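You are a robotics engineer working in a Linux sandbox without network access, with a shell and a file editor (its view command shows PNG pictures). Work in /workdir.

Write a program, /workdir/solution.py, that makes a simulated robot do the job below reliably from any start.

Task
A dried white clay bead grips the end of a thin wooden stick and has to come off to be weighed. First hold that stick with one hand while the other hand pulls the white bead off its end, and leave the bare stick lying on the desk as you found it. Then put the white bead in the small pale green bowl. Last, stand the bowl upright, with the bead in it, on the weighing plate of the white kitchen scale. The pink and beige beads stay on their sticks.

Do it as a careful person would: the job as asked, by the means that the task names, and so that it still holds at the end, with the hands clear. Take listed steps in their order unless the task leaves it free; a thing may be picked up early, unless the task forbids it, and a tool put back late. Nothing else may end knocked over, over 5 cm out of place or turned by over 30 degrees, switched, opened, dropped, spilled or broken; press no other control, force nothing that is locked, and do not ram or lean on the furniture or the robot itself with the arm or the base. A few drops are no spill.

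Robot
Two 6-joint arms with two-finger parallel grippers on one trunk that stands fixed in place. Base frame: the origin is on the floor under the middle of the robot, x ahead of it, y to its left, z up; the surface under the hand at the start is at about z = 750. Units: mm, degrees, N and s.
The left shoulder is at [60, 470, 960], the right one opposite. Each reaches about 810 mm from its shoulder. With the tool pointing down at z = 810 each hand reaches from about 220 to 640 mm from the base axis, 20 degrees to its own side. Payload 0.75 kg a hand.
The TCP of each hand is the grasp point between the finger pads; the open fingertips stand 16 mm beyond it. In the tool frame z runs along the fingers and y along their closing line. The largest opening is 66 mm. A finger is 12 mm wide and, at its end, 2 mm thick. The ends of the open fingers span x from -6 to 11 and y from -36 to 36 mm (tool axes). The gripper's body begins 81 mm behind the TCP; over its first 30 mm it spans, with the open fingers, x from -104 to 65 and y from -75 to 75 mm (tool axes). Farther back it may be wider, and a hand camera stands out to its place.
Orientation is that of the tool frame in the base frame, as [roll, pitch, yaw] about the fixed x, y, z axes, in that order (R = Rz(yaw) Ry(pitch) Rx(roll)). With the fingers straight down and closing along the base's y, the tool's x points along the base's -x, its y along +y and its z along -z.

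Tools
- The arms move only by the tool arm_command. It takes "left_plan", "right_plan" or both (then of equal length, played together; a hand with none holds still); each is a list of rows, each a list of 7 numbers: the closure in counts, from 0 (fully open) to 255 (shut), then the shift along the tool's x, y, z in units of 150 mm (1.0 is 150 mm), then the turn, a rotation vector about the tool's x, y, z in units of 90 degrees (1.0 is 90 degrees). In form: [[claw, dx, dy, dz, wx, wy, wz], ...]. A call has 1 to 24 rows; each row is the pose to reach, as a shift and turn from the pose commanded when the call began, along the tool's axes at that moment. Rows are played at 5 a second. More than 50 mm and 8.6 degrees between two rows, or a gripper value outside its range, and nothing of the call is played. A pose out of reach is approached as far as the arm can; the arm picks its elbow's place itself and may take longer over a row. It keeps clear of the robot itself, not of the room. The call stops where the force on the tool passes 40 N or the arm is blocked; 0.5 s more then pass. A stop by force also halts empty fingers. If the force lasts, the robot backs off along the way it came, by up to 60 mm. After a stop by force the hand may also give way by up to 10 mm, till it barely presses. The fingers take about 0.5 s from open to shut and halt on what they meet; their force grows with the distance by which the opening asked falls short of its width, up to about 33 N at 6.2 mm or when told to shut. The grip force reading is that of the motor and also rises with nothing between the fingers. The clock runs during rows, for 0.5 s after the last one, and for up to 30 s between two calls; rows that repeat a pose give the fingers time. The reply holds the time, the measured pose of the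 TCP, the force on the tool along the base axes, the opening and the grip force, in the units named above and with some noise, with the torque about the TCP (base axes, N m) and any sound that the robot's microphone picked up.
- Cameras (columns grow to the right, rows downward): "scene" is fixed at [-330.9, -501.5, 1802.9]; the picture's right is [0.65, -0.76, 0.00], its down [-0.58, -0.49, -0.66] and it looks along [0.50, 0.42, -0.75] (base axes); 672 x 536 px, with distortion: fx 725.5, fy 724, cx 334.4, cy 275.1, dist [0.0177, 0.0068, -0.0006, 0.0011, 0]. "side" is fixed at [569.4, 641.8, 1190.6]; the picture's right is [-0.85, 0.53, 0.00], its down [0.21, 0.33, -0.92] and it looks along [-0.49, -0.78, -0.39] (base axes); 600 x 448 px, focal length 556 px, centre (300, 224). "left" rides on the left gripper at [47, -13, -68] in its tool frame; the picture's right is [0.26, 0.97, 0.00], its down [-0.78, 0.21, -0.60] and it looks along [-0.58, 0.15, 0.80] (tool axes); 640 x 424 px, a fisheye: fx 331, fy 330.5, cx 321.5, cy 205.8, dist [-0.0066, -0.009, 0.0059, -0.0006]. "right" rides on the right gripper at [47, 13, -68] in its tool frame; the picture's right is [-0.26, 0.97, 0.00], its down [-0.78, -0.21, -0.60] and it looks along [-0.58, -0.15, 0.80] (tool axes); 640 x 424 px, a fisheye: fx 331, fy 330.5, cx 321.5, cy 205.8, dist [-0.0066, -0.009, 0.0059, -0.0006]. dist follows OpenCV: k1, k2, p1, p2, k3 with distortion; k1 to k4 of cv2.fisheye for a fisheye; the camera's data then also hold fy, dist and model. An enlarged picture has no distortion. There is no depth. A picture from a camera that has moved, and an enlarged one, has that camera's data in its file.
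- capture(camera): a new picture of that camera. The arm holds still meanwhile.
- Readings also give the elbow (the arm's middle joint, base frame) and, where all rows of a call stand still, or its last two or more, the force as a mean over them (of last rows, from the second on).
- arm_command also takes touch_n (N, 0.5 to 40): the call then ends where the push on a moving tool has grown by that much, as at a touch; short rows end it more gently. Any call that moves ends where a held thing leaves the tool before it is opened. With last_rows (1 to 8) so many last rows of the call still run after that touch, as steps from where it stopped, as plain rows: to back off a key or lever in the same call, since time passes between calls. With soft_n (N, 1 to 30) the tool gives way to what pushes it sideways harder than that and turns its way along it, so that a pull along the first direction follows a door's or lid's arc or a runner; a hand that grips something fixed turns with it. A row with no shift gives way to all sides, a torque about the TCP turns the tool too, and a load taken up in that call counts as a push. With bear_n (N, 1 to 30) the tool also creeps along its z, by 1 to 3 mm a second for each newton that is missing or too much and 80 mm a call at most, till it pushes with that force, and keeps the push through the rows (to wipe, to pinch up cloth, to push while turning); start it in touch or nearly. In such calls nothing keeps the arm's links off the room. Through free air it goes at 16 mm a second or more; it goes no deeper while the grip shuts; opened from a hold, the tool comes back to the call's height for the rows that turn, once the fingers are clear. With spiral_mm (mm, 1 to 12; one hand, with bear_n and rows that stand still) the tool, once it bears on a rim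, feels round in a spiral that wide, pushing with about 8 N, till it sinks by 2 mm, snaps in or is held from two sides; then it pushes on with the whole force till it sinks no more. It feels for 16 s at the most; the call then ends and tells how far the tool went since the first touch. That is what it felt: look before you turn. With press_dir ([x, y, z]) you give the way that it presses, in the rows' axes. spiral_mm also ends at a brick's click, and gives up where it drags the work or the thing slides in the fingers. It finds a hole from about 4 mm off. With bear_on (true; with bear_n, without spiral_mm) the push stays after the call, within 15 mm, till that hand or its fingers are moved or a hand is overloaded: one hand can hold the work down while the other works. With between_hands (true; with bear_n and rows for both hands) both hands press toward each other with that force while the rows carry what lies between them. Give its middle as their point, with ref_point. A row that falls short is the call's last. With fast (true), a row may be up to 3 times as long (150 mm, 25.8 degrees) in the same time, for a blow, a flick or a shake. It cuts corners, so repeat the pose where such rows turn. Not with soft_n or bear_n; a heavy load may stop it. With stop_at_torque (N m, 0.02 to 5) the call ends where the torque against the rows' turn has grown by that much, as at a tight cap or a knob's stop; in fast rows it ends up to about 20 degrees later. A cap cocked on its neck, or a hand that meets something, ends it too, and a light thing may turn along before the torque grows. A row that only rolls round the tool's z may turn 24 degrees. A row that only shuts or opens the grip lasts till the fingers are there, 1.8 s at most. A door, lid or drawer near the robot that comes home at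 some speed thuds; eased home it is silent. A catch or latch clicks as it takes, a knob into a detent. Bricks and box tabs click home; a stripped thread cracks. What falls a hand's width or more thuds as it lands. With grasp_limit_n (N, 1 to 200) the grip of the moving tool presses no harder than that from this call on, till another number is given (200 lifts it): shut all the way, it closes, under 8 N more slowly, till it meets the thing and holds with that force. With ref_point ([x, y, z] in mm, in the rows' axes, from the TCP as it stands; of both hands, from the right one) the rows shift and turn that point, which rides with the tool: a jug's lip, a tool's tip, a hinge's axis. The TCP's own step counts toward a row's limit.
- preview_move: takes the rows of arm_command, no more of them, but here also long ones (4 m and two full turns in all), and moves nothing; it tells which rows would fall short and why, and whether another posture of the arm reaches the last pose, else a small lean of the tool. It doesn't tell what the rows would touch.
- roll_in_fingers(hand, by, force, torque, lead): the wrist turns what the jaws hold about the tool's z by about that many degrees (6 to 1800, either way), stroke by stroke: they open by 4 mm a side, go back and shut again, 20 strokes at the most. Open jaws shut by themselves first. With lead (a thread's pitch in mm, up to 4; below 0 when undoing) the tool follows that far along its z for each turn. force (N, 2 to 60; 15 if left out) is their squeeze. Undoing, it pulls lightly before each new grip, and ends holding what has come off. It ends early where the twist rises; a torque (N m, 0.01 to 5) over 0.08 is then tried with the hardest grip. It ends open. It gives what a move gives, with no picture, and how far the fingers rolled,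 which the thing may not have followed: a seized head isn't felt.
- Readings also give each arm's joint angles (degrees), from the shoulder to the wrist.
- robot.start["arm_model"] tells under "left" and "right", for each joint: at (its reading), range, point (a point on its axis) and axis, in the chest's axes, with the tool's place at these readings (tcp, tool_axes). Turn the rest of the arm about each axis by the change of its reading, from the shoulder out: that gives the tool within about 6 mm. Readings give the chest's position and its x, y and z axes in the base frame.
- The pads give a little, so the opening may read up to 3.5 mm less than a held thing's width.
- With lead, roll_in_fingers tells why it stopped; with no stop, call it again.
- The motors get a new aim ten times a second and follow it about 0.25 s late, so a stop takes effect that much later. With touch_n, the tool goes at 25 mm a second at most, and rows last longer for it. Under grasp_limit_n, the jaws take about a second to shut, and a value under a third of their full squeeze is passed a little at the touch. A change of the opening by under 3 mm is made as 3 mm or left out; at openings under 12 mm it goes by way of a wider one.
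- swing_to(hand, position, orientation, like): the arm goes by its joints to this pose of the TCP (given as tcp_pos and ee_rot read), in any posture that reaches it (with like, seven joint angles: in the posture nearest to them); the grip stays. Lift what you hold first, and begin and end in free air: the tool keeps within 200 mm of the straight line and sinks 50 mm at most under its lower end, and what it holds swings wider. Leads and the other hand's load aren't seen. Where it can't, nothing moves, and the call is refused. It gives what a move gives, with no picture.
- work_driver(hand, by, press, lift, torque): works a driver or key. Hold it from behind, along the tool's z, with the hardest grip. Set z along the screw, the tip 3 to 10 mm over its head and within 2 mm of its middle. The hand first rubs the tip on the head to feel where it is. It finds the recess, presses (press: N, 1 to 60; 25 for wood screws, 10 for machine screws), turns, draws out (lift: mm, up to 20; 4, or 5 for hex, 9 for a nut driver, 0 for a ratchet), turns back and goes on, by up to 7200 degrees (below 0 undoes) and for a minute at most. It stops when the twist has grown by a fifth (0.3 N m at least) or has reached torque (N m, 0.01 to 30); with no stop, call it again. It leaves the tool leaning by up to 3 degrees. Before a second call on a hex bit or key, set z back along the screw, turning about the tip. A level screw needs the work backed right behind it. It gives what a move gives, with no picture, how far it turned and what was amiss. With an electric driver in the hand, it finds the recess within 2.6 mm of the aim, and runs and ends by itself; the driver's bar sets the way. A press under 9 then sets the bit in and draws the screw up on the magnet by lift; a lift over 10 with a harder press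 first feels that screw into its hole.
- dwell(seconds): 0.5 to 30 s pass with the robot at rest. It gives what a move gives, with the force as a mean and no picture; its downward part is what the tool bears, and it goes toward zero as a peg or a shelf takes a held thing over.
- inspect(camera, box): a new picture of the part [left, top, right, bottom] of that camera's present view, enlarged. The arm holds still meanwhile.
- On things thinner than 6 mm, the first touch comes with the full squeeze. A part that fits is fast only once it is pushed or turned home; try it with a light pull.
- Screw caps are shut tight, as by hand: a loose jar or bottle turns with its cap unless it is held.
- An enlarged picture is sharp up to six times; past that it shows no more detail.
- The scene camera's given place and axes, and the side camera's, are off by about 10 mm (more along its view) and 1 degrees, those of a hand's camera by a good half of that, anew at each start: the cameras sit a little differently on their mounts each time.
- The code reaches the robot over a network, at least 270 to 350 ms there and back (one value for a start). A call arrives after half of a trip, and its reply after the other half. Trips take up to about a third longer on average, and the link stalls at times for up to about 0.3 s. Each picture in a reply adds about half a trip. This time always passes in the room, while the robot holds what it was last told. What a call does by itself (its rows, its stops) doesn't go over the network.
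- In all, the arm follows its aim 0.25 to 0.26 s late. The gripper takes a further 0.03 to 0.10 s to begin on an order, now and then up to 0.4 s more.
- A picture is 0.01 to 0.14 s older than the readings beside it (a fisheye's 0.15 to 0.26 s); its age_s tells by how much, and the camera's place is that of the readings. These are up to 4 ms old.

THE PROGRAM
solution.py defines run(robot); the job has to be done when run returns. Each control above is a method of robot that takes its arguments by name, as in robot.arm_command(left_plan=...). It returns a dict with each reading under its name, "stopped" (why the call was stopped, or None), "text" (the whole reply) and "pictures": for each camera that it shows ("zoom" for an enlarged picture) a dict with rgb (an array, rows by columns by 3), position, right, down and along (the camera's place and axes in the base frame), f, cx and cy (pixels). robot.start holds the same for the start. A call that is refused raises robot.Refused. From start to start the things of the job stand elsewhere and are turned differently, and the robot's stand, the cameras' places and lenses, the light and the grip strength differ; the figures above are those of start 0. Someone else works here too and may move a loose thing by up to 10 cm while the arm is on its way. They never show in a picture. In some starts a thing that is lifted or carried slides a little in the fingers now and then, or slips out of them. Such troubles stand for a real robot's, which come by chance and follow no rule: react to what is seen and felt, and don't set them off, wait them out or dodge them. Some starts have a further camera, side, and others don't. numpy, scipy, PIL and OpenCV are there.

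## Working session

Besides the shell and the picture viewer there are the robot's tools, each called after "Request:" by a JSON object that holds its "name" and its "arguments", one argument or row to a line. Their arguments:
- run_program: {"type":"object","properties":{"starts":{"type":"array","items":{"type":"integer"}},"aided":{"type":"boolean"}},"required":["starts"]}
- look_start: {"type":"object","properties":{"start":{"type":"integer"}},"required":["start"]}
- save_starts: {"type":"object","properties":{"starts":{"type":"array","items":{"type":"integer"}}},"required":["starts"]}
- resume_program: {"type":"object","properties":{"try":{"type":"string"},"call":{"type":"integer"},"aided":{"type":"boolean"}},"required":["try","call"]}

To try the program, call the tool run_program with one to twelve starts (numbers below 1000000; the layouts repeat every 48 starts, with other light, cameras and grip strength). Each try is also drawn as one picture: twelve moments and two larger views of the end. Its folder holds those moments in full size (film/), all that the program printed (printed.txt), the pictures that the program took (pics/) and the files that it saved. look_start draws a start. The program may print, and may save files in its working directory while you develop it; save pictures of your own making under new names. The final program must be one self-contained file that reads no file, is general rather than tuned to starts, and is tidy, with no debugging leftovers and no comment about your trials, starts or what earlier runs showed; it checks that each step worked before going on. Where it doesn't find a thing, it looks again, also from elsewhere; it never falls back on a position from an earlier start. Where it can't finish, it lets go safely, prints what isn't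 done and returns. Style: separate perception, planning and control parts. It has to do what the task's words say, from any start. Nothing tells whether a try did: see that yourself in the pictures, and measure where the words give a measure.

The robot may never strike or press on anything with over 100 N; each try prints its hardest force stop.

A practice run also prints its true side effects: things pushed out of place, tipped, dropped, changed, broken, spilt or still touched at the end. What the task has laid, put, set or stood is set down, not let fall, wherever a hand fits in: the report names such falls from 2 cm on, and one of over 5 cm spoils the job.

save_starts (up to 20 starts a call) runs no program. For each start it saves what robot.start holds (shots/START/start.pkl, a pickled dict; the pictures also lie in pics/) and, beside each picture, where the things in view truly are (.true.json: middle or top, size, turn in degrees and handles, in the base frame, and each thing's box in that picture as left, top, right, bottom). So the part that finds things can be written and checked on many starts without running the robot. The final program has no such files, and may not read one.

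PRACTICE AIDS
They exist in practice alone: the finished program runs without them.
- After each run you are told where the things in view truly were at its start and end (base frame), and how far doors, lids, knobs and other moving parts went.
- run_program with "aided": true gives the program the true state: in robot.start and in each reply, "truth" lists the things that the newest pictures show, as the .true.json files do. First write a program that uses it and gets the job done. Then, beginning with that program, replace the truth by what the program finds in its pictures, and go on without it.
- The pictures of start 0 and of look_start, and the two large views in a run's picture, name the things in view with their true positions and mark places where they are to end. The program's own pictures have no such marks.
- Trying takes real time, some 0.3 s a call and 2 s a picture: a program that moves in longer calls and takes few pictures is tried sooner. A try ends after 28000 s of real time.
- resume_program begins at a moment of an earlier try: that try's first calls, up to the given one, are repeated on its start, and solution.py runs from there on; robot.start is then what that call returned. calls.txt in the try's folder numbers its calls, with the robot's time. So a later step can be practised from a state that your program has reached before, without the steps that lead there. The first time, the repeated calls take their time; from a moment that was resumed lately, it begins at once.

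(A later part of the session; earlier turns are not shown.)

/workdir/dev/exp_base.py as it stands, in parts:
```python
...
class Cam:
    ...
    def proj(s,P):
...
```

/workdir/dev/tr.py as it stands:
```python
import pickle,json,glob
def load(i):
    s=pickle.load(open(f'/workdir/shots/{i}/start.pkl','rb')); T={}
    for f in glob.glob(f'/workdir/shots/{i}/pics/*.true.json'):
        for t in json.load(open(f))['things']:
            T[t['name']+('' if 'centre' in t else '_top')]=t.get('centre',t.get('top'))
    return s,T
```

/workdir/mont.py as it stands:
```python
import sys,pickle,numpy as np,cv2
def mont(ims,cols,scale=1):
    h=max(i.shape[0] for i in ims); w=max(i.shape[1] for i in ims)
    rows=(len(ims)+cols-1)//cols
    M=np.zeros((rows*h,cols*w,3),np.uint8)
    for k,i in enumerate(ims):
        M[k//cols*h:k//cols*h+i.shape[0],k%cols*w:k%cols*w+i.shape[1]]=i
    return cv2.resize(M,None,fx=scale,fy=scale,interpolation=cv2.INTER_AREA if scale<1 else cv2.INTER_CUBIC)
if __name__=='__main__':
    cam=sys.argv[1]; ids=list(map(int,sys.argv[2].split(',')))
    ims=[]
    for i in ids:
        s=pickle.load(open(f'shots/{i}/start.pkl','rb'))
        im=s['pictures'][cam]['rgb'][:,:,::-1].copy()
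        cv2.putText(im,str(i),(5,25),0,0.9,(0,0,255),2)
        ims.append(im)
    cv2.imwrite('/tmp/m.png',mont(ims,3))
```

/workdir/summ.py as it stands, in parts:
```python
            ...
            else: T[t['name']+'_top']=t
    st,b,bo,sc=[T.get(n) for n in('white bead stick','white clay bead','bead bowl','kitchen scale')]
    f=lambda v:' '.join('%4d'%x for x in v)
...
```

View /tmp/m.png

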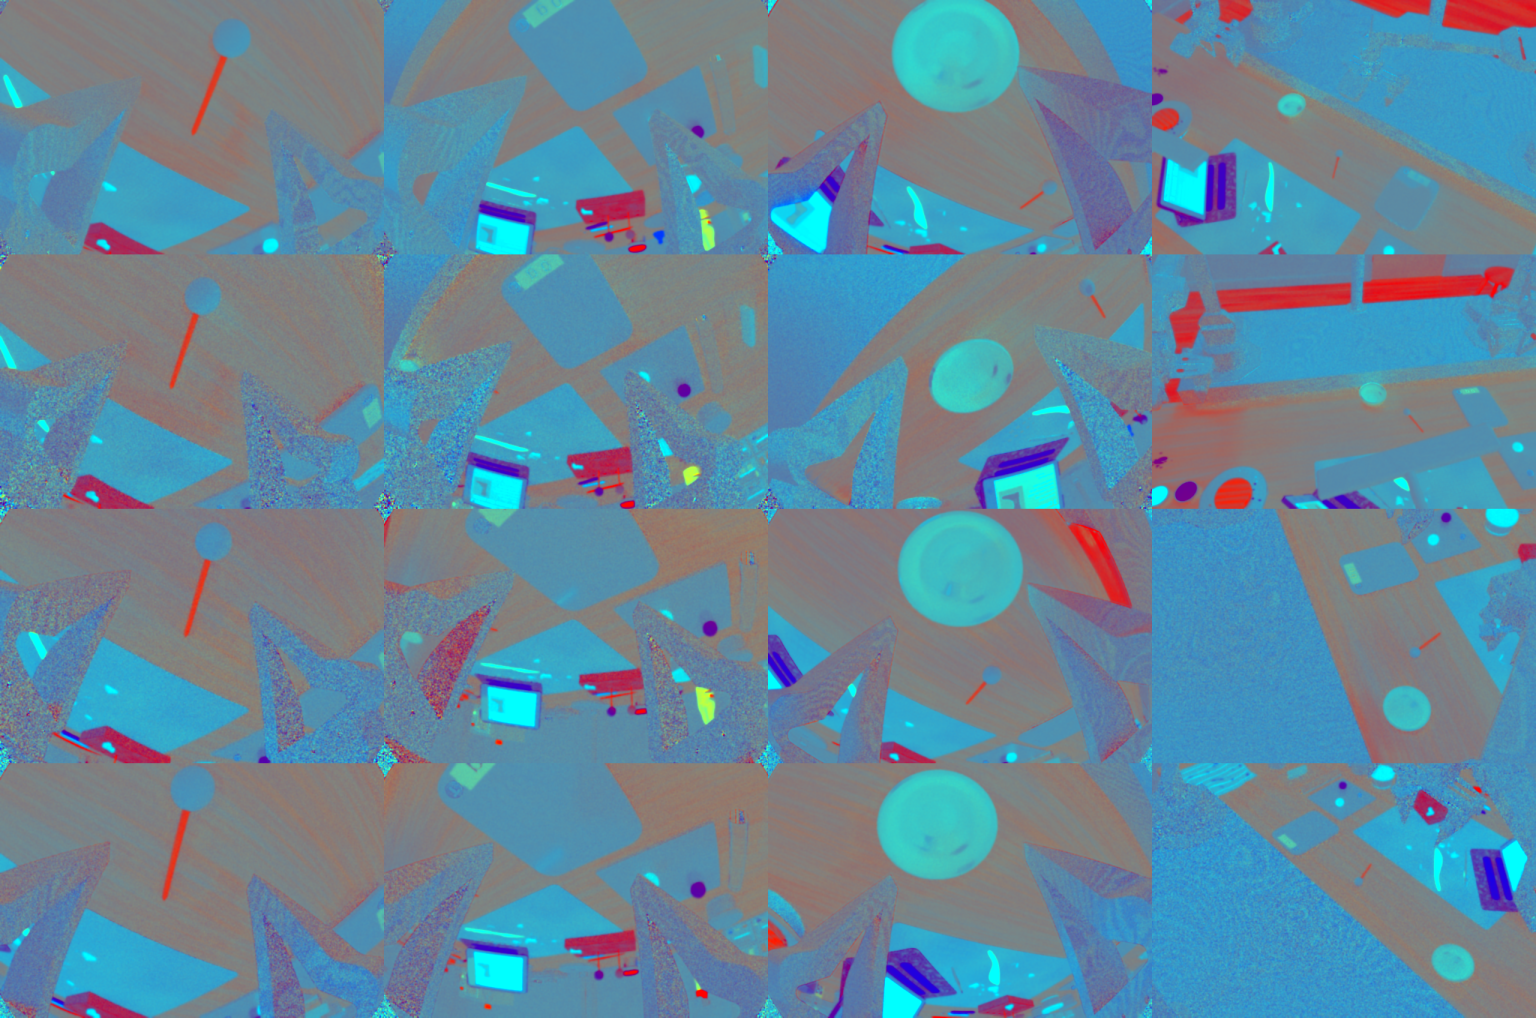

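```bash
cd /workdir; cat > /tmp/a.py <<'E'
exec(open('/workdir/dev/exp_base.py').read())
import sys; sys.path[:0]=['/workdir','/workdir/dev']
from mont import mont
from tr import load
L=[]
for i in range(48):
    s,T=load(i); c=Cam(s['pictures']['side']); b=np.array(T['bead bowl']); d=b-c.c; n=np.linalg.norm(d)
    L.append((np.degrees(np.arcsin(-d[2]/n)),c.K[0,0]/n,i))
L.sort(key=lambda t:t[0]-20*t[1]); ims=[]
for el,sc,i in L[:4]:
    s,T=load(i); c=Cam(s['pictures']['side'])
    bx=[t for t in __import__('json').load(open(f'/workdir/shots/{i}/pics/000_side.true.json'))['things'] if t['name']=='bead bowl' and 'box' in t][0]['box']
    u,v=(bx[0]+bx[2])//2,(bx[1]+bx[3])//2
    ims.append(cv2.resize(c.rgb[max(0,v-35):v+35,max(0,u-50):u+50,::-1],None,fx=5,fy=5,interpolation=cv2.INTER_CUBIC)); print(i,el,sc)
cv2.imwrite('/tmp/m.png',mont(ims,2))
# platform top front edge: views from behind show it against the desk
for i in (0,1,4,12,16,17,19):
    s,T=load(i); c=Cam(s['pictures']['scene']); o=[]
    for z in (833,):
        xs=np.arange(100,260,1.); g=np.mean([cv2.remap(c.rgb,*c.proj(np.c_[xs,xs*0+y,xs*0+z]).astype(np.float32).T[:,None],1)[0].mean(1) for y in (-60,0,60)],0); o.append(xs[np.diff(g).argmax()])
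    print(i,c.c,o)
E
python3 /tmp/a.py
```

```text
35 18.437775050555175 0.6706938836366183
36 18.526976729988025 0.6653420929981461
41 15.276296757624996 0.47773097720991536
2 16.62308181559795 0.4716051183377954
0 [-330.9 -501.5 1802.9] [np.float64(189.0)]
1 [  25.3 -346.2 1527.2] [np.float64(177.0)]
4 [-212.4  427.7 1434. ] [np.float64(181.0)]
12 [-155.8 -391.9 1503.1] [np.float64(183.0)]
16 [-206.1 -329.2 1508.9] [np.float64(165.0)]
17 [ -97.5 -416.8 1471.8] [np.float64(174.0)]
19 [-189.9 -298.3 1430.7] [np.float64(168.0)]
```

View /tmp/m.png

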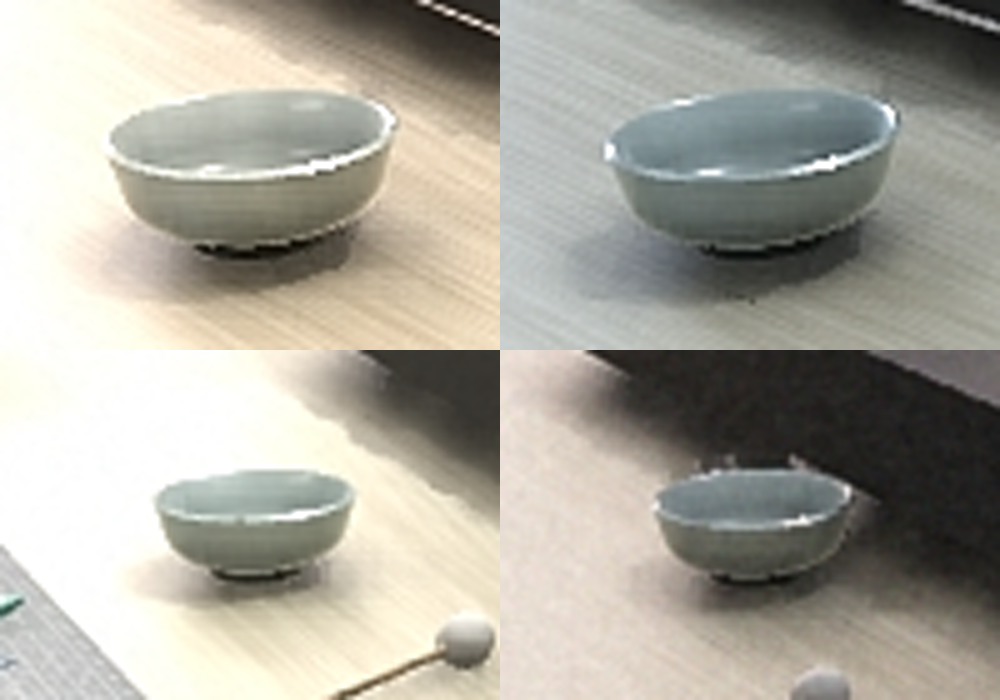

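```bash
mkdir -p /workdir/src; cd /workdir; cat > src/a_head.py <<'E'
"""Pull the white bead off its stick, put it in the bowl, stand the bowl on the scale.

The file has four parts: perception (pictures to places), planning (places to poses),
control (poses to arm commands) and the job itself. Units: mm, degrees, N; base frame.
"""
from collections import namedtuple

import cv2
import numpy as np
from scipy.optimize import least_squares
from scipy.spatial.transform import Rotation

# The things of the job.
DESK_Z = 750.0
BEAD_RADIUS, BEAD_HALF_LENGTH = 10.5, 11.5
STICK_RADIUS, STICK_LENGTH = 2.0, 79.0
BOWL_RADIUS, BOWL_HEIGHT, BOWL_FLOOR = 41.5, 33.0, 7.0
BOWL_WALL, BOWL_FLARE = 3.0, 18.0
SCALE_LENGTH, SCALE_WIDTH, SCALE_HEIGHT, SCALE_CORNER = 160.0, 120.0, 18.0, 16.0
PLATE_OFFSET = 18.0

# The robot.
FULL_OPENING = 66.0
TIP_X, TIP_Z = 3.3, 16.0
PLATFORM_FRONT, PLATFORM_TOP = 178.0, 835.0
WORK_AREA = ((170.0, 600.0), (-480.0, 480.0))

UP = np.array([0.0, 0.0, 1.0])
Pose = namedtuple("Pose", "p R")
Sighting = namedtuple("Sighting", "p heading score")


def unit(v):
    return v / np.linalg.norm(v, axis=-1, keepdims=True)


def level(angle):
    """The horizontal unit vector(s) at this azimuth."""
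    a = np.radians(angle)
    return np.stack([np.cos(a), np.sin(a), np.zeros_like(a)], -1)


def azimuth(v):
    return float(np.degrees(np.arctan2(v[1], v[0])))


def wrap(angle):
    return (angle + 180.0) % 360.0 - 180.0


def turn(vector):
    return Rotation.from_rotvec(vector, degrees=True).as_matrix()


def turn_vector(R):
    return Rotation.from_matrix(R).as_rotvec(degrees=True)


def span(a, b):
    """Horizontal distance."""
    return float(np.hypot(a[0] - b[0], a[1] - b[1]))


def at_height(p, z):
    return np.array([p[0], p[1], z], float)


E
cat > src/b_see.py <<'E'
# ======================================================================================
# Perception
# ======================================================================================

# Colours as (blueness, greenness): log ratios of the channels, less those of the desk.
COLOURS = {"desk": (0.0, 0.0), "white": (0.125, 0.03), "glaze": (0.18, 0.12),
           "mat": (0.23, 0.08), "display": (0.02, 0.10)}


class Camera:
    """The geometry of one picture."""

    def __init__(self, picture):
        self.position = np.array(picture["position"], float)
        axes = np.array([picture["right"], picture["down"], picture["along"]], float).T
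        self.axes = Rotation.from_matrix(axes).as_matrix()
        self.focal = np.array([picture["f"], picture.get("fy", picture["f"])], float)
        self.centre = np.array([picture["cx"], picture["cy"]], float)
        self.fisheye = picture.get("model") == "fisheye"
        self.dist = np.zeros(5)
        given = np.array(picture.get("dist", []), float)[:5]
        self.dist[:len(given)] = given

    def project(self, points):
        x, y, z = np.moveaxis((points - self.position) @ self.axes, -1, 0)
        k = self.dist
        if self.fisheye:
            r = np.hypot(x, y) + 1e-9
            angle = np.minimum(np.arctan2(r, z), 1.5)
            gain = angle * np.polyval([k[3], k[2], k[1], k[0], 1.0], angle ** 2) / r
            x, y = x * gain, y * gain
        else:
            x, y = np.clip([x, y] / np.maximum(z, 1e-3), -1.2, 1.2)
            r2 = x * x + y * y
            gain = np.polyval([k[4], k[1], k[0], 1.0], r2)
            x, y = (x * gain + 2 * k[2] * x * y + k[3] * (r2 + 2 * x * x),
                    y * gain + 2 * k[3] * x * y + k[2] * (r2 + 2 * y * y))
        return np.stack([x, y], -1) * self.focal + self.centre


def sample(image, pixels):
    """The image's values at these pixels; zero outside it."""
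    grid = pixels.astype(np.float32).reshape(len(pixels), -1, 2)
    return cv2.remap(image, grid, None, cv2.INTER_LINEAR).reshape(pixels.shape[:-1])


class View(Camera):
    """A picture, with each pixel's likeness (0 to 1) to the materials of the job."""

    def __init__(self, picture, shift=np.zeros(3)):
        super().__init__(picture)
        self.position = self.position + shift
        log = np.log(cv2.GaussianBlur(picture["rgb"].astype(np.float32), (0, 0), 0.8) + 4)
        light = log.mean(2)
        blue = log[..., 2] - (log[..., 0] + log[..., 1]) / 2
        green = log[..., 1] - log[..., 0]
        desk = self._desk_colour(light, blue, green)
        light, blue, green = light - desk[0], blue - desk[1], green - desk[2]
        self.lit = np.clip((light + 0.85) / 0.2, 0, 1).astype(np.float32)
        bare = self.lit * (np.hypot(blue, green) < 0.06)
        blue, green = (c - self._smooth(c * bare) / (self._smooth(bare) + 0.05)
                       for c in (blue, green))
        votes = {name: np.exp(-((blue - b) ** 2 + (1.5 * (green - g)) ** 2) / 0.004)
                 for name, (b, g) in COLOURS.items()}
        total = sum(votes.values()) + 0.01
        self.maps = {name: vote / total for name, vote in votes.items()}
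        self.maps["wood"] = np.clip((-blue - 0.06) / 0.16, 0, 1)
        self.maps = {name: m.astype(np.float32) for name, m in self.maps.items()}
        self.light, self.blue, self.green = light, blue, green

    @staticmethod
    def _smooth(image):
        small = cv2.resize(image.astype(np.float32), None, fx=0.125, fy=0.125,
                           interpolation=cv2.INTER_AREA)
        return cv2.resize(cv2.GaussianBlur(small, (0, 0), 4), image.shape[::-1])

    def _desk_colour(self, *channels):
        """The commonest of the yellowish colours in the work area."""
        pixels = self.project(ground_grid(WORK_AREA, DESK_Z, 5.0))
        seen = sample(np.ones_like(channels[0]), pixels) > 0.99
        values = np.stack([sample(c, pixels)[seen] if seen.sum() > 200 else c[::4, ::4].ravel()
                           for c in channels], 1)
        values = values[values[:, 0] > np.percentile(values[:, 0], 90) - 0.55]
        colour = np.median(values[values[:, 1] <= np.median(values[:, 1])], 0)
        for _ in range(5):
            gap = np.linalg.norm(values[:, 1:] - colour[1:], axis=1)
            colour = np.median(values[gap <= max(0.06, gap.min())], 0)
        return colour.astype(np.float32)

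    def likeness(self, name):
        """A material's map, or with "not" before its name the opposite."""
        return 1 - self.maps[name[4:]] if name.startswith("not ") else self.maps[name]

    def share(self, name, points):
        """How much of the material shows at these points, and what part of them is seen."""
        pixels = self.project(points)
        seen = sample(self.lit, pixels)
        return float((sample(self.likeness(name), pixels) * seen).sum() / (seen.sum() + 1e-6)), \
            float(seen.mean())


def ground_grid(area, z, step):
    x, y = np.meshgrid(*(np.arange(low, high, step) for low, high in area), indexing="ij")
    return np.stack([x, y, np.full_like(x, z)], -1)


def around(point, radius):
    return tuple((c - radius, c + radius) for c in point[:2])


def box_distance(u, v, length, width, corner):
    """Signed distance from a rectangle with rounded corners."""
    a, b = np.abs(u) - length / 2 + corner, np.abs(v) - width / 2 + corner
    return np.hypot(np.maximum(a, 0), np.maximum(b, 0)) + np.minimum(np.maximum(a, b), 0) - corner


def scale_distance(u, v):
    return box_distance(u + PLATE_OFFSET, v, SCALE_LENGTH, SCALE_WIDTH, SCALE_CORNER)


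def ring(inner, outer):
    return lambda u, v: (np.hypot(u, v) >= inner) & (np.hypot(u, v) <= outer)


def strip(start, end, inner, outer):
    return lambda u, v: (u >= start) & (u <= end) & (np.abs(v) >= inner) & (np.abs(v) <= outer)


# What a thing looks like from above: which material shows in which region (u along the
# thing's heading, v across), at what height, and how finely it has to be searched for.
Pattern = namedtuple("Pattern", "parts height step size headings")
BEAD = Pattern([("white", ring(0, 8)), ("not white", ring(16, 22)), ("not white", ring(16, 22))],
               BEAD_RADIUS, 1.5, 23, [0])
BEAD_ON_STICK = Pattern([("white", ring(0, 8)), ("wood", strip(20, 65, 0, 1.6)),
                         ("not wood", strip(20, 65, 7, 12))],
                        BEAD_RADIUS - 2, 1.5, 68, range(0, 360, 4))
BARE_STICK = Pattern([("wood", strip(-36, 36, 0, 1.6)), ("not wood", strip(-36, 36, 6, 11)),
                      ("not wood", lambda u, v: strip(45, 55, 0, 2)(np.abs(u), v))],
                     STICK_RADIUS, 1.5, 56, range(0, 180, 3))
BOWL = Pattern([("glaze", ring(0, 36)), ("not glaze", ring(48, 60)), ("not mat", ring(48, 60))],
               BOWL_HEIGHT, 3.0, 61, [0])
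SCALE = Pattern([("white", lambda u, v: (scale_distance(u, v) < -6) & (u > -55)),
                 ("not white", lambda u, v: np.abs(scale_distance(u, v) - 13) < 7),
                 ("display", lambda u, v: strip(-90, -70, 0, 27)(u, v - 14))],
                SCALE_HEIGHT, 4.0, 135, range(0, 360, 6))


def search(view, pattern, area=WORK_AREA, floor=DESK_Z):
    """The place and heading in the area at which the pattern fits the view best."""
    half = int(pattern.size / pattern.step) + 1
    margin = half * pattern.step
    grid = ground_grid([(low - margin, high + margin) for low, high in area],
                       floor + pattern.height, pattern.step)
    pixels = view.project(grid)
    seen = sample(view.lit, pixels)
    layers = [sample(view.likeness(name), pixels) * seen for name, _ in pattern.parts]
    x, y = (np.indices((2 * half + 1,) * 2) - half) * pattern.step
    best = Sighting(grid[0, 0], 0.0, -1.0)
    for heading in pattern.headings:
        c, s, _ = level(heading)
        score = 1.0
        for layer, (_, region) in zip(layers, pattern.parts):
            mask = region(c * x + s * y, c * y - s * x).astype(np.float32)
            mask /= mask.sum()
            shown = cv2.matchTemplate(seen, mask, cv2.TM_CCORR)
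            score = score * cv2.matchTemplate(layer, mask, cv2.TM_CCORR) \
                / np.maximum(0.4, 0.85 * shown + 0.15)
        i, j = np.unravel_index(score.argmax(), score.shape)
        if score[i, j] > best.score:
            best = Sighting(grid[i + half, j + half], float(heading), float(score[i, j]))
    return best


def trace_edges(inside, valid, pixels, normals, reach):
    """Along each outward normal: how far off the map falls most steeply, and if clearly."""
    width = 3
    steps = np.arange(-reach - width, reach + width + 1.0)
    lines = pixels[:, None] + steps[:, None] * normals[:, None]
    kernel = np.float32([[1] * width + [0] + [-1] * width]) / width
    fall = cv2.filter2D(sample(inside, lines), -1, kernel)
    fall *= cv2.erode(sample(valid, lines), np.ones((1, 2 * width + 1))) > 0.5
    fall, steps = fall[:, width:-width], steps[width:-width]
    peak = (fall * (1 - 0.3 * np.abs(steps) / reach)).argmax(1)
    weight = np.maximum(fall, 0) ** 2 * (np.abs(steps - steps[peak][:, None]) <= 2) + 1e-9
    return weight @ steps / weight.sum(1), fall[np.arange(len(peak)), peak] > 0.4


def fit_outline(camera, inside, valid, outline, guess, spread, reaches):
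    """Adjust a model till its outline lies on the edges of a map.

    outline(parameters) gives points of the outline, points a little further along it and
    points a little outside it. Returns the parameters and the part of the outline that
    was confirmed.
    """
    guess = np.array(guess, float)
    parameters, confirmed = guess, 0.0
    for reach in reaches:
        pixels, ahead, outside = (camera.project(p) for p in outline(parameters))
        normals = unit(ahead - pixels)[:, ::-1] * [1, -1]
        normals *= np.sign(((outside - pixels) * normals).sum(1))[:, None]
        offsets, clear = trace_edges(inside, valid, pixels, normals, reach)
        if clear.sum() < 6:
            return parameters, 0.0
        edges = pixels + offsets[:, None] * normals

        def misses(x):
            return ((camera.project(outline(x)[0]) - edges) * normals).sum(1)[clear]

        parameters = least_squares(lambda x: np.r_[misses(x), (x - guess) / spread], parameters,
                                   loss="cauchy", f_scale=max(1.0, reach / 5)).x
        confirmed = float((np.abs(misses(parameters)) < 2).sum() / len(clear))
    return parameters, confirmed


def circle(centre, normal, radius, count=72):
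    a = unit(np.cross(normal, [0.6, 0.8, 0.0] if abs(normal[2]) > 0.5 else UP))
    c, s, _ = level(np.linspace(0, 360, count, endpoint=False)).T
    out = np.outer(c, a) + np.outer(s, np.cross(normal, a))
    points = centre + radius * out
    return points, points + 0.01 * radius * np.cross(normal, out), points + 0.05 * radius * out


def pixels_across(view, point, size):
    return max(4, int(size * view.focal[0] / np.linalg.norm(point - view.position)))


def measure_bead(view, guess, axis=None):
    """The bead's centre from its outline; its apparent size gives the distance."""
    if axis is None:
        shape = np.eye(3) * (2 * BEAD_RADIUS + BEAD_HALF_LENGTH) / 3
    else:
        shape = np.eye(3) * BEAD_RADIUS + np.outer(axis, axis) * (BEAD_HALF_LENGTH - BEAD_RADIUS)

    def outline(centre):
        eye = np.linalg.solve(shape, view.position - centre)
        far = eye @ eye
        return [centre + p @ shape for p in circle(eye / far, unit(eye), np.sqrt(1 - 1 / far))]

    reach = pixels_across(view, guess, 5)
    centre, confirmed = fit_outline(view, view.maps["white"], view.lit, outline, guess, 15.0,
                                    [reach, reach, 4, 3])
    return Sighting(centre, 0.0, confirmed)


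def stick_axis(heading, with_bead):
    """The direction of a stick on the desk, from its blunt end to its point."""
    return unit(level(heading) - UP * with_bead * (BEAD_RADIUS - STICK_RADIUS) / STICK_LENGTH)


def measure_stick(view, sighting, with_bead):
    """Centre the sighted line on the wood."""
    reach = np.arange(18, 66, 2.0) if with_bead else np.arange(-32, 33, 2.0)
    across = np.arange(-6, 6.1, 0.25)
    side = level(sighting.heading + 90)
    line = sighting.p + np.outer(reach, stick_axis(sighting.heading, with_bead))
    pixels = view.project(line[:, None] + across[:, None] * side)
    seen = sample(view.lit, pixels)
    wood = sample(view.maps["wood"], pixels) * seen
    offsets = wood ** 2 @ across / ((wood ** 2).sum(1) + 1e-6)
    near = np.abs(across - offsets[:, None]) < 3
    good = (wood.max(1) > 0.5) & ((near * (1 - seen)).max(1) < 0.5)
    if good.sum() < 6:
        return sighting._replace(score=0.0)
    slope, shift = np.polyfit(reach[good], offsets[good], 1)
    return Sighting(sighting.p + shift * side, sighting.heading + np.degrees(np.arctan(slope)),
                    sighting.score)


def measure_bowl(view, guess):
    """The centre of the bowl's rim, and the rim's normal."""
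    def outline(x):
        return circle(x[:3], unit(np.array([x[3], x[4], 1.0])), BOWL_RADIUS, 90)

    reach = pixels_across(view, guess, 10)
    glaze = view.maps["glaze"] + 0.6 * view.maps["mat"] + 0.4 * view.maps["white"]
    x, confirmed = fit_outline(view, glaze, view.lit, outline, np.r_[guess, 0, 0],
                               np.array([15, 15, 10, 0.04, 0.04]), [reach, reach // 2 + 2, 5, 3])
    return Sighting(x[:3], 0.0, confirmed), unit(np.array([x[3], x[4], 1.0]))


def measure_scale(view, sighting):
    """The middle of the weighing plate, from the scale's outline."""
    out = level(np.linspace(0, 360, 120, endpoint=False))
    radii = np.arange(40, 110, 0.1)
    gaps = box_distance(out[:, :1] * radii, out[:, 1:2] * radii,
                        SCALE_LENGTH, SCALE_WIDTH, SCALE_CORNER)
    rim = out * radii[np.abs(gaps).argmin(1)][:, None] - [PLATE_OFFSET, 0, 0]

    def outline(x):
        R = turn([x[4], x[5], 0]) @ turn(x[3] * UP)
        along = np.roll(rim, -1, 0) - np.roll(rim, 1, 0)
        return [x[:3] + p @ R.T for p in (rim, rim + 0.1 * along, rim + out)]

    reach = pixels_across(view, sighting.p, 12)
    x, confirmed = fit_outline(view, view.maps["white"], view.lit, outline,
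                               np.r_[sighting.p, sighting.heading, 0, 0],
                               np.array([15, 15, 8, 6, 2.5, 2.5]), [reach, reach // 2 + 2, 5, 3])
    return Sighting(x[:3], x[3], confirmed)


def finger_outline(opening):
    """Points along both fingertips' silhouettes, in the tool frame, as for fit_outline."""
    corners = np.array([[12.3, 9.5, -4.0], [8.3, 1.3, TIP_Z], [8.3, 0.0, TIP_Z],
                        [-1.7, 0.0, TIP_Z], [-7.0, 0.0, -4.0]])
    middle = np.array([3.0, 3.0, 0.0])
    points, ahead = [], []
    for a, b in ((0, 1), (2, 3), (3, 4)):
        for t in np.linspace(0.1, 0.9, 10):
            points.append(corners[a] + t * (corners[b] - corners[a]))
            ahead.append(points[-1] + 0.05 * (corners[b] - corners[a]))
    points = np.array(points)
    return [np.vstack([(p + [0, opening / 2, 0]) * [1, side, 1] for side in (-1, 1)])
            for p in (points, np.array(ahead), points + 0.8 * unit(points - middle))]


def locate_camera(picture, tool, opening):
    """How far a hand's camera sits from its stated place (tool axes), judged by the fingers."""
    camera = Camera(picture)
    grey = cv2.GaussianBlur(picture["rgb"].astype(np.float32).mean(2), (0, 0), 0.8)
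    dark = np.clip(1.6 - 2.0 * grey / np.percentile(grey, 85), 0, 1).astype(np.float32)
    model = finger_outline(opening)

    def outline(shift):
        return [tool.p + (p - shift) @ tool.R.T for p in model]

    shifts = (np.indices((25,) * 3).reshape(3, -1, 1).transpose(1, 2, 0) - 12) * 1.5
    points, _, outside = outline(shifts)
    contrast = (sample(dark, camera.project(points - 2 * (outside - points)))
                - sample(dark, camera.project(points + 2 * (outside - points)))).mean(1)
    return fit_outline(camera, dark, np.ones_like(dark), outline, shifts[contrast.argmax(), 0],
                       5.0, [8, 4, 3])


E
cat > dev/lib.py <<'E'
import sys,glob,pickle,json,time
sys.path[:0]=['/workdir','/workdir/dev']
for _f in sorted(glob.glob('/workdir/src/*.py')): exec(compile(open(_f).read(),_f,'exec'))
from mont import mont
from tr import load
np.set_printoptions(precision=1,suppress=True,linewidth=170)
def toolpose(r,h): return Pose(np.array(r[h+'_tcp_pos'],float),Rotation.from_euler('xyz',r[h+'_ee_rot'],degrees=True).as_matrix())
def dots(im,uv,col=(0,0,255),r=1):
    for u,v in np.reshape(uv,(-1,2)): cv2.circle(im,(int(round(u)),int(round(v))),r,col,-1)
def readpic(f):
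    p=json.load(open(f[:-4]+'.json')); p['rgb']=cv2.imread(f)[:,:,::-1].copy(); return p
E
cat > /tmp/a.py <<'E'
exec(open('/workdir/dev/lib.py').read())
# finger silhouette: back-project the mask's edge onto the model planes
s,T=load(0); st,sh=pickle.load(open('/workdir/runs/004_start0/shots.pkl','rb'))
ims=[]
for i,w in ((3,66.1),(5,33),(6,19)):
    pic=sh[i][2]['pictures']['left']; c=Camera(pic); c0=Camera(s['pictures']['left']); t0=toolpose(s,'left')
    R=c.axes@c0.axes.T@t0.R; tool=Pose(c.position-R@np.array([47.3,-12.6,-67.7]),R)
    sft,q=locate_camera(pic,tool,w); print(sft,q)
    im=cv2.resize(((pic['rgb'][80:260,140:500,::-1]/255.)**0.6*255).astype(np.uint8),None,fx=2.5,fy=2.5,interpolation=cv2.INTER_CUBIC)
    dots(im,(c.project(tool.p+(finger_outline(w)[0]-sft)@R.T)-[139.5,79.5])*2.5-0.5); ims.append(im)
cv2.imwrite('/tmp/m.png',mont(ims[:2],2))
o=[]
for i in range(48):
    s,T=load(i)
    for h in('left','right'):
        sft,q=locate_camera(s['pictures'][h],toolpose(s,h),s[h+'_gripper_width']); o.append(np.r_[sft,q*100])
o=np.array(o); print(o.mean(0),o.std(0),o.min(0),o.max(0)); print(np.sort(o[:,3]))
E
time python3 /tmp/a.py
```

```text
[-2.9 -1.2 -4.3] 0.9833333333333333
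[-3.3 -1.  -3.5] 0.8833333333333333
[-3.  -1.3 -4.3] 0.85
[-0.6  0.1 -0.1 93.2] [5.5 3.6 5.3 4.8] [-13.9  -9.  -12.6  76.7] [ 12.7   8.2  14.  100. ]
[ 76.7  80.   80.   81.7  83.3  83.3  83.3  83.3  85.   86.7  86.7  86.7  88.3  88.3  88.3  88.3  88.3  88.3  90.   90.   90.   90.   90.   90.   90.   91.7  93.3  93.3
  93.3  93.3  93.3  93.3  93.3  93.3  93.3  93.3  93.3  93.3  95.   95.   95.   95.   95.   95.   95.   95.   95.   95.   95.   95.   95.   95.   95.   95.   95.   95.
  95.   95.   95.   95.   95.   95.   95.   95.   95.   95.   96.7  96.7  96.7  96.7  96.7  96.7  96.7  96.7  96.7  96.7  96.7  96.7  96.7  96.7  96.7  96.7  96.7  96.7
  96.7  96.7  98.3  98.3  98.3  98.3  98.3  98.3 100.  100.  100.  100. ]
real	0m22.980s
user	0m20.294s
sys	0m3.144s
```

View /tmp/m.png

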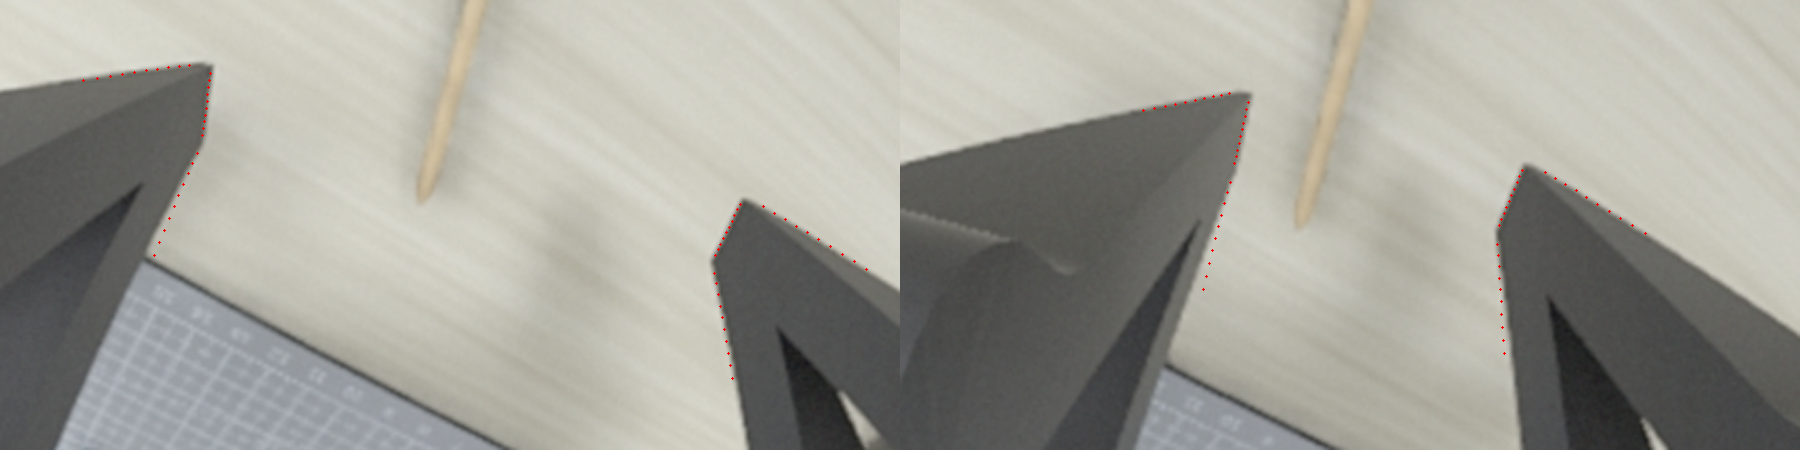

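```bash
cd /workdir; cat > /tmp/a.py <<'E'
exec(open('/workdir/dev/lib.py').read())
np.set_printoptions(precision=2)
s,T=load(0); st,sh=pickle.load(open('/workdir/runs/004_start0/shots.pkl','rb'))
D=[]
def add(pic,tool,w,g):
    sft,q=locate_camera(pic,tool,w); c=Camera(pic)
    grey=cv2.GaussianBlur(pic["rgb"].astype(np.float32).mean(2),(0,0),0.8); dark=np.clip(1.6-2.0*grey/np.percentile(grey,85),0,1).astype(np.float32)
    px,ah,out=[c.project(tool.p+(p-sft)@tool.R.T) for p in finger_outline(w)]
    n=unit(ah-px)[:,::-1]*[1,-1]; n*=np.sign(((out-px)*n).sum(1))[:,None]
    off,cl=trace_edges(dark,np.ones_like(dark),px,n,7); D.append((c,tool,w,g,px+off[:,None]*n,n,cl,sft))
for i,w in ((3,66.1),(4,49.2),(5,33),(6,19)):
    pic=sh[i][2]['pictures']['left']; c=Camera(pic); c0=Camera(s['pictures']['left']); t0=toolpose(s,'left')
    R=c.axes@c0.axes.T@t0.R; add(pic,Pose(c.position-R@np.array([47.3,-12.6,-67.7]),R),w,0)
g=1
for i in range(1,9):
    s,T=load(i)
    for h in('left','right'): add(s['pictures'][h],toolpose(s,h),66.1,g); g+=1
def model(m,w):
    C=np.array([[m[0],m[1],-4],[8.3,m[2],16],[8.3,m[3],16],[m[4],m[3],16],[m[5],m[6],-4]])
    P=np.array([C[a]+t*(C[b]-C[a]) for a,b in((0,1),(2,3),(3,4)) for t in np.linspace(.1,.9,10)])
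    return np.vstack([(P+[0,w/2,0])*[1,sd,1] for sd in(-1,1)])
m0=np.array([12.3,9.5,1.3,0,-1.7,-7,0]); S0=np.zeros((g,3))
for d in D: S0[d[3]]=d[7]
def f(x):
    S=x[7:].reshape(-1,3)
    return np.concatenate([((c.project(t.p+(model(x,w)-S[k])@t.R.T)-e)*n).sum(1)[cl]*(3 if k==0 else 1) for c,t,w,k,e,n,cl,_ in D]+[(x[:7]-m0)/3])
r=least_squares(f,np.r_[m0,S0.ravel()],loss='cauchy'); print(r.x[:10],np.median(np.abs(r.fun)),np.median(np.abs(f(np.r_[m0,S0.ravel()]))))
E
time python3 /tmp/a.py
```

```text
[12.42 10.78  2.35  0.07 -1.43 -8.43  1.79 -2.29 -1.34 -4.8 ] 0.2811135735273486 0.40121094311273575
real	0m6.412s
user	0m7.140s
sys	0m0.605s
```

```bash
cd /workdir; python3 - <<'E'
p='src/b_see.py'; s=open(p).read()
s=s.replace("""[[12.3, 9.5, -4.0], [8.3, 1.3, TIP_Z], [8.3, 0.0, TIP_Z],
                        [-1.7, 0.0, TIP_Z], [-7.0, 0.0, -4.0]]""","""[[12.4, 10.8, -4.0], [8.3, 2.3, TIP_Z], [8.3, 0.0, TIP_Z],
                        [-1.4, 0.0, TIP_Z], [-8.4, 1.8, -4.0]]""")
open(p,'w').write(s)
E
cat > dev/t_coarse.py <<'E'
exec(open('/workdir/dev/lib.py').read())
cv2.setNumThreads(1)
for cam in sys.argv[1:]:
  R={}
  for i in range(48):
    s,T=load(i); t=time.time(); v=View(s['pictures'][cam])
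    for n,pat,tn,hd in(('stick',BEAD_ON_STICK,'white clay bead',22),('bead',BEAD,'white clay bead',0),('bare',BARE_STICK,'white bead stick',22),('bowl',BOWL,'bead bowl',0),('scale',SCALE,'kitchen scale pan_top',0)):
        r=search(v,pat); R.setdefault(n,[]).append((i,span(r.p,T[tn]),wrap(r.heading-hd),r.score))
  print(cam,time.time()-t)
  for n,a in R.items():
    a=np.array(a); ok=(a[:,1]<70)&(abs(a[:,2])<20)
    print(' ',n,ok.sum(),'maxerr %.0f'%a[ok,1].max(),'scores',np.round(np.percentile(a[ok,3],[0,10,50,100])*100),'bad',[(int(r[0]),int(r[1]),int(r[2]),int(r[3]*100)) for r in a[~ok]])
E
(python3 dev/t_coarse.py scene > /tmp/o1 & python3 dev/t_coarse.py side > /tmp/o2; wait); cat /tmp/o1 /tmp/o2
```

```text
scene 2.2318737506866455
  stick 42 maxerr 36 scores [30. 39. 50. 72.] bad [(0, 466, -134, 39), (7, 477, -122, 47), (35, 89, 174, 42), (39, 569, 62, 47), (45, 478, -46, 41), (46, 534, 178, 42)]
  bead 48 maxerr 53 scores [67. 80. 90. 93.] bad []
  bare 44 maxerr 41 scores [28. 34. 49. 74.] bad [(0, 496, 152, 34), (39, 546, 65, 43), (45, 494, -16, 42), (46, 462, 29, 41)]
  bowl 47 maxerr 44 scores [53. 58. 75. 85.] bad [(32, 326, 0, 13)]
  scale 44 maxerr 49 scores [ 3.  8. 19. 40.] bad [(2, 24, -90, 1), (7, 475, -132, 1), (34, 494, 36, 12), (45, 402, 18, 4)]
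side 2.3491907119750977
  stick 39 maxerr 61 scores [21. 36. 49. 81.] bad [(2, 296, 2, 17), (5, 436, -2, 51), (9, 460, -38, 0), (14, 529, -162, 63), (18, 463, 158, 46), (25, 536, 122, 41), (39, 608, -126, 32), (41, 307, -34, 17), (44, 391, -134, 46)]
  bead 43 maxerr 43 scores [60. 63. 72. 91.] bad [(9, 480, 0, 35), (33, 447, 0, 63), (38, 212, 0, 69), (40, 254, 0, 67), (41, 212, 0, 60)]
  bare 41 maxerr 62 scores [14. 27. 50. 79.] bad [(5, 457, 41, 43), (9, 429, 71, 3), (14, 561, 23, 53), (18, 439, 50, 42), (25, 476, 116, 49), (27, 217, 74, 35), (44, 434, 62, 45)]
  bowl 47 maxerr 52 scores [48. 55. 71. 81.] bad [(9, 349, 0, 49)]
  scale 43 maxerr 47 scores [ 8. 12. 19. 65.] bad [(9, 547, -156, 1), (31, 363, 96, 1), (34, 516, 36, 4), (36, 404, 18, 23), (38, 91, 12, 9)]
```

```bash
cd /workdir; cat > /tmp/a.py <<'E'
exec(open('/workdir/dev/lib.py').read())
np.set_printoptions(precision=2)
ims=[]
for i,cam in ((9,'left'),(1,'scene'),(19,'scene'),(7,'scene'),(34,'scene'),(45,'scene')):
    s,T=load(i); v=View(s['pictures'][cam]); r=search(v,SCALE,around(T['kitchen scale pan_top'],50)); m=measure_scale(v,r); print(r,m)
    if m.score>0.5: r=m
    g=ground_grid(((-120,90),(-85,85)),0,0.5); P=r.p+g@turn(r.heading*UP).T; uv=v.project(P).astype(np.float32)
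    im=cv2.remap(s['pictures'][cam]['rgb'],uv,None,1)[:,:,::-1].copy()
    for k,(n,reg) in enumerate(SCALE.parts):
        cv2.drawContours(im,cv2.findContours(reg(g[...,0],g[...,1]).astype(np.uint8),cv2.RETR_LIST,1)[0],-1,(0,0,255),1)
    k=SCALE.parts[2][1](g[...,0],g[...,1]); print('  disp',[np.percentile(sample(c.astype(np.float32),uv)[k],[25,50,75]) for c in(v.light,v.blue,v.green)])
    ims.append(im)
cv2.imwrite('/tmp/m1.png',mont(ims,6,0.8))
ims=[]
for i,cam in ((32,'scene'),(45,'scene'),(9,'side'),(36,'side'),(38,'side'),(34,'scene')):
    s,T=load(i); ims.append(s['pictures'][cam]['rgb'][:,:,::-1])
cv2.imwrite('/tmp/m2.png',mont(ims,3,0.8))
cv2.imwrite('/tmp/m.png',np.vstack([cv2.resize(cv2.imread('/tmp/m1.png'),(1613,332)),cv2.imread('/tmp/m2.png')]))
E
time python3 /tmp/a.py
```

```text
Sighting(p=array([476., 194., 768.]), heading=6.0, score=0.222415030002594) Sighting(p=array([472.44, 194.44, 771.28]), heading=np.float64(-1.3190344644570093), score=0.825)
  disp [array([-0.49, -0.15, -0.11]), array([0.11, 0.11, 0.12]), array([0.09, 0.1 , 0.11])]
Sighting(p=array([334., 276., 768.]), heading=6.0, score=0.19562596082687378) Sighting(p=array([327.44, 266.48, 784.22]), heading=np.float64(-1.393585316777075), score=0.925)
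  disp [array([-0.4 , -0.15, -0.1 ]), array([0.11, 0.11, 0.12]), array([0.09, 0.11, 0.11])]
Sighting(p=array([318., 186., 768.]), heading=6.0, score=0.2852075695991516) Sighting(p=array([329.07, 200.99, 751.81]), heading=np.float64(-0.08402945383343549), score=0.5666666666666667)
  disp [array([-0.41, -0.13, -0.1 ]), array([0.1 , 0.11, 0.11]), array([0.09, 0.1 , 0.11])]
Sighting(p=array([318., 198., 768.]), heading=12.0, score=0.010788800194859505) Sighting(p=array([328.23, 201.99, 781.11]), heading=np.float64(1.5025527209150982), score=0.6916666666666667)
  disp [array([0.11, 0.15, 0.2 ]), array([0.12, 0.13, 0.14]), array([0.05, 0.06, 0.06])]
Sighting(p=array([326., 232., 768.]), heading=6.0, score=0.10796666145324707) Sighting(p=array([324.44, 233.93, 766.79]), heading=np.float64(-0.10176636026812876), score=0.7833333333333333)
  disp [array([-0.43, -0.22, -0.18]), array([0.12, 0.12, 0.13]), array([0.09, 0.11, 0.12])]
Sighting(p=array([346., 242., 768.]), heading=270.0, score=0.0041578710079193115) Sighting(p=array([341.06, 248.83, 768.  ]), heading=np.float64(257.3610581465995), score=0.5416666666666666)
  disp [array([-0.05,  0.04,  0.1 ]), array([0.01, 0.07, 0.11]), array([0.  , 0.01, 0.02])]
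real	0m2.312s
user	0m2.361s
sys	0m0.114s
```

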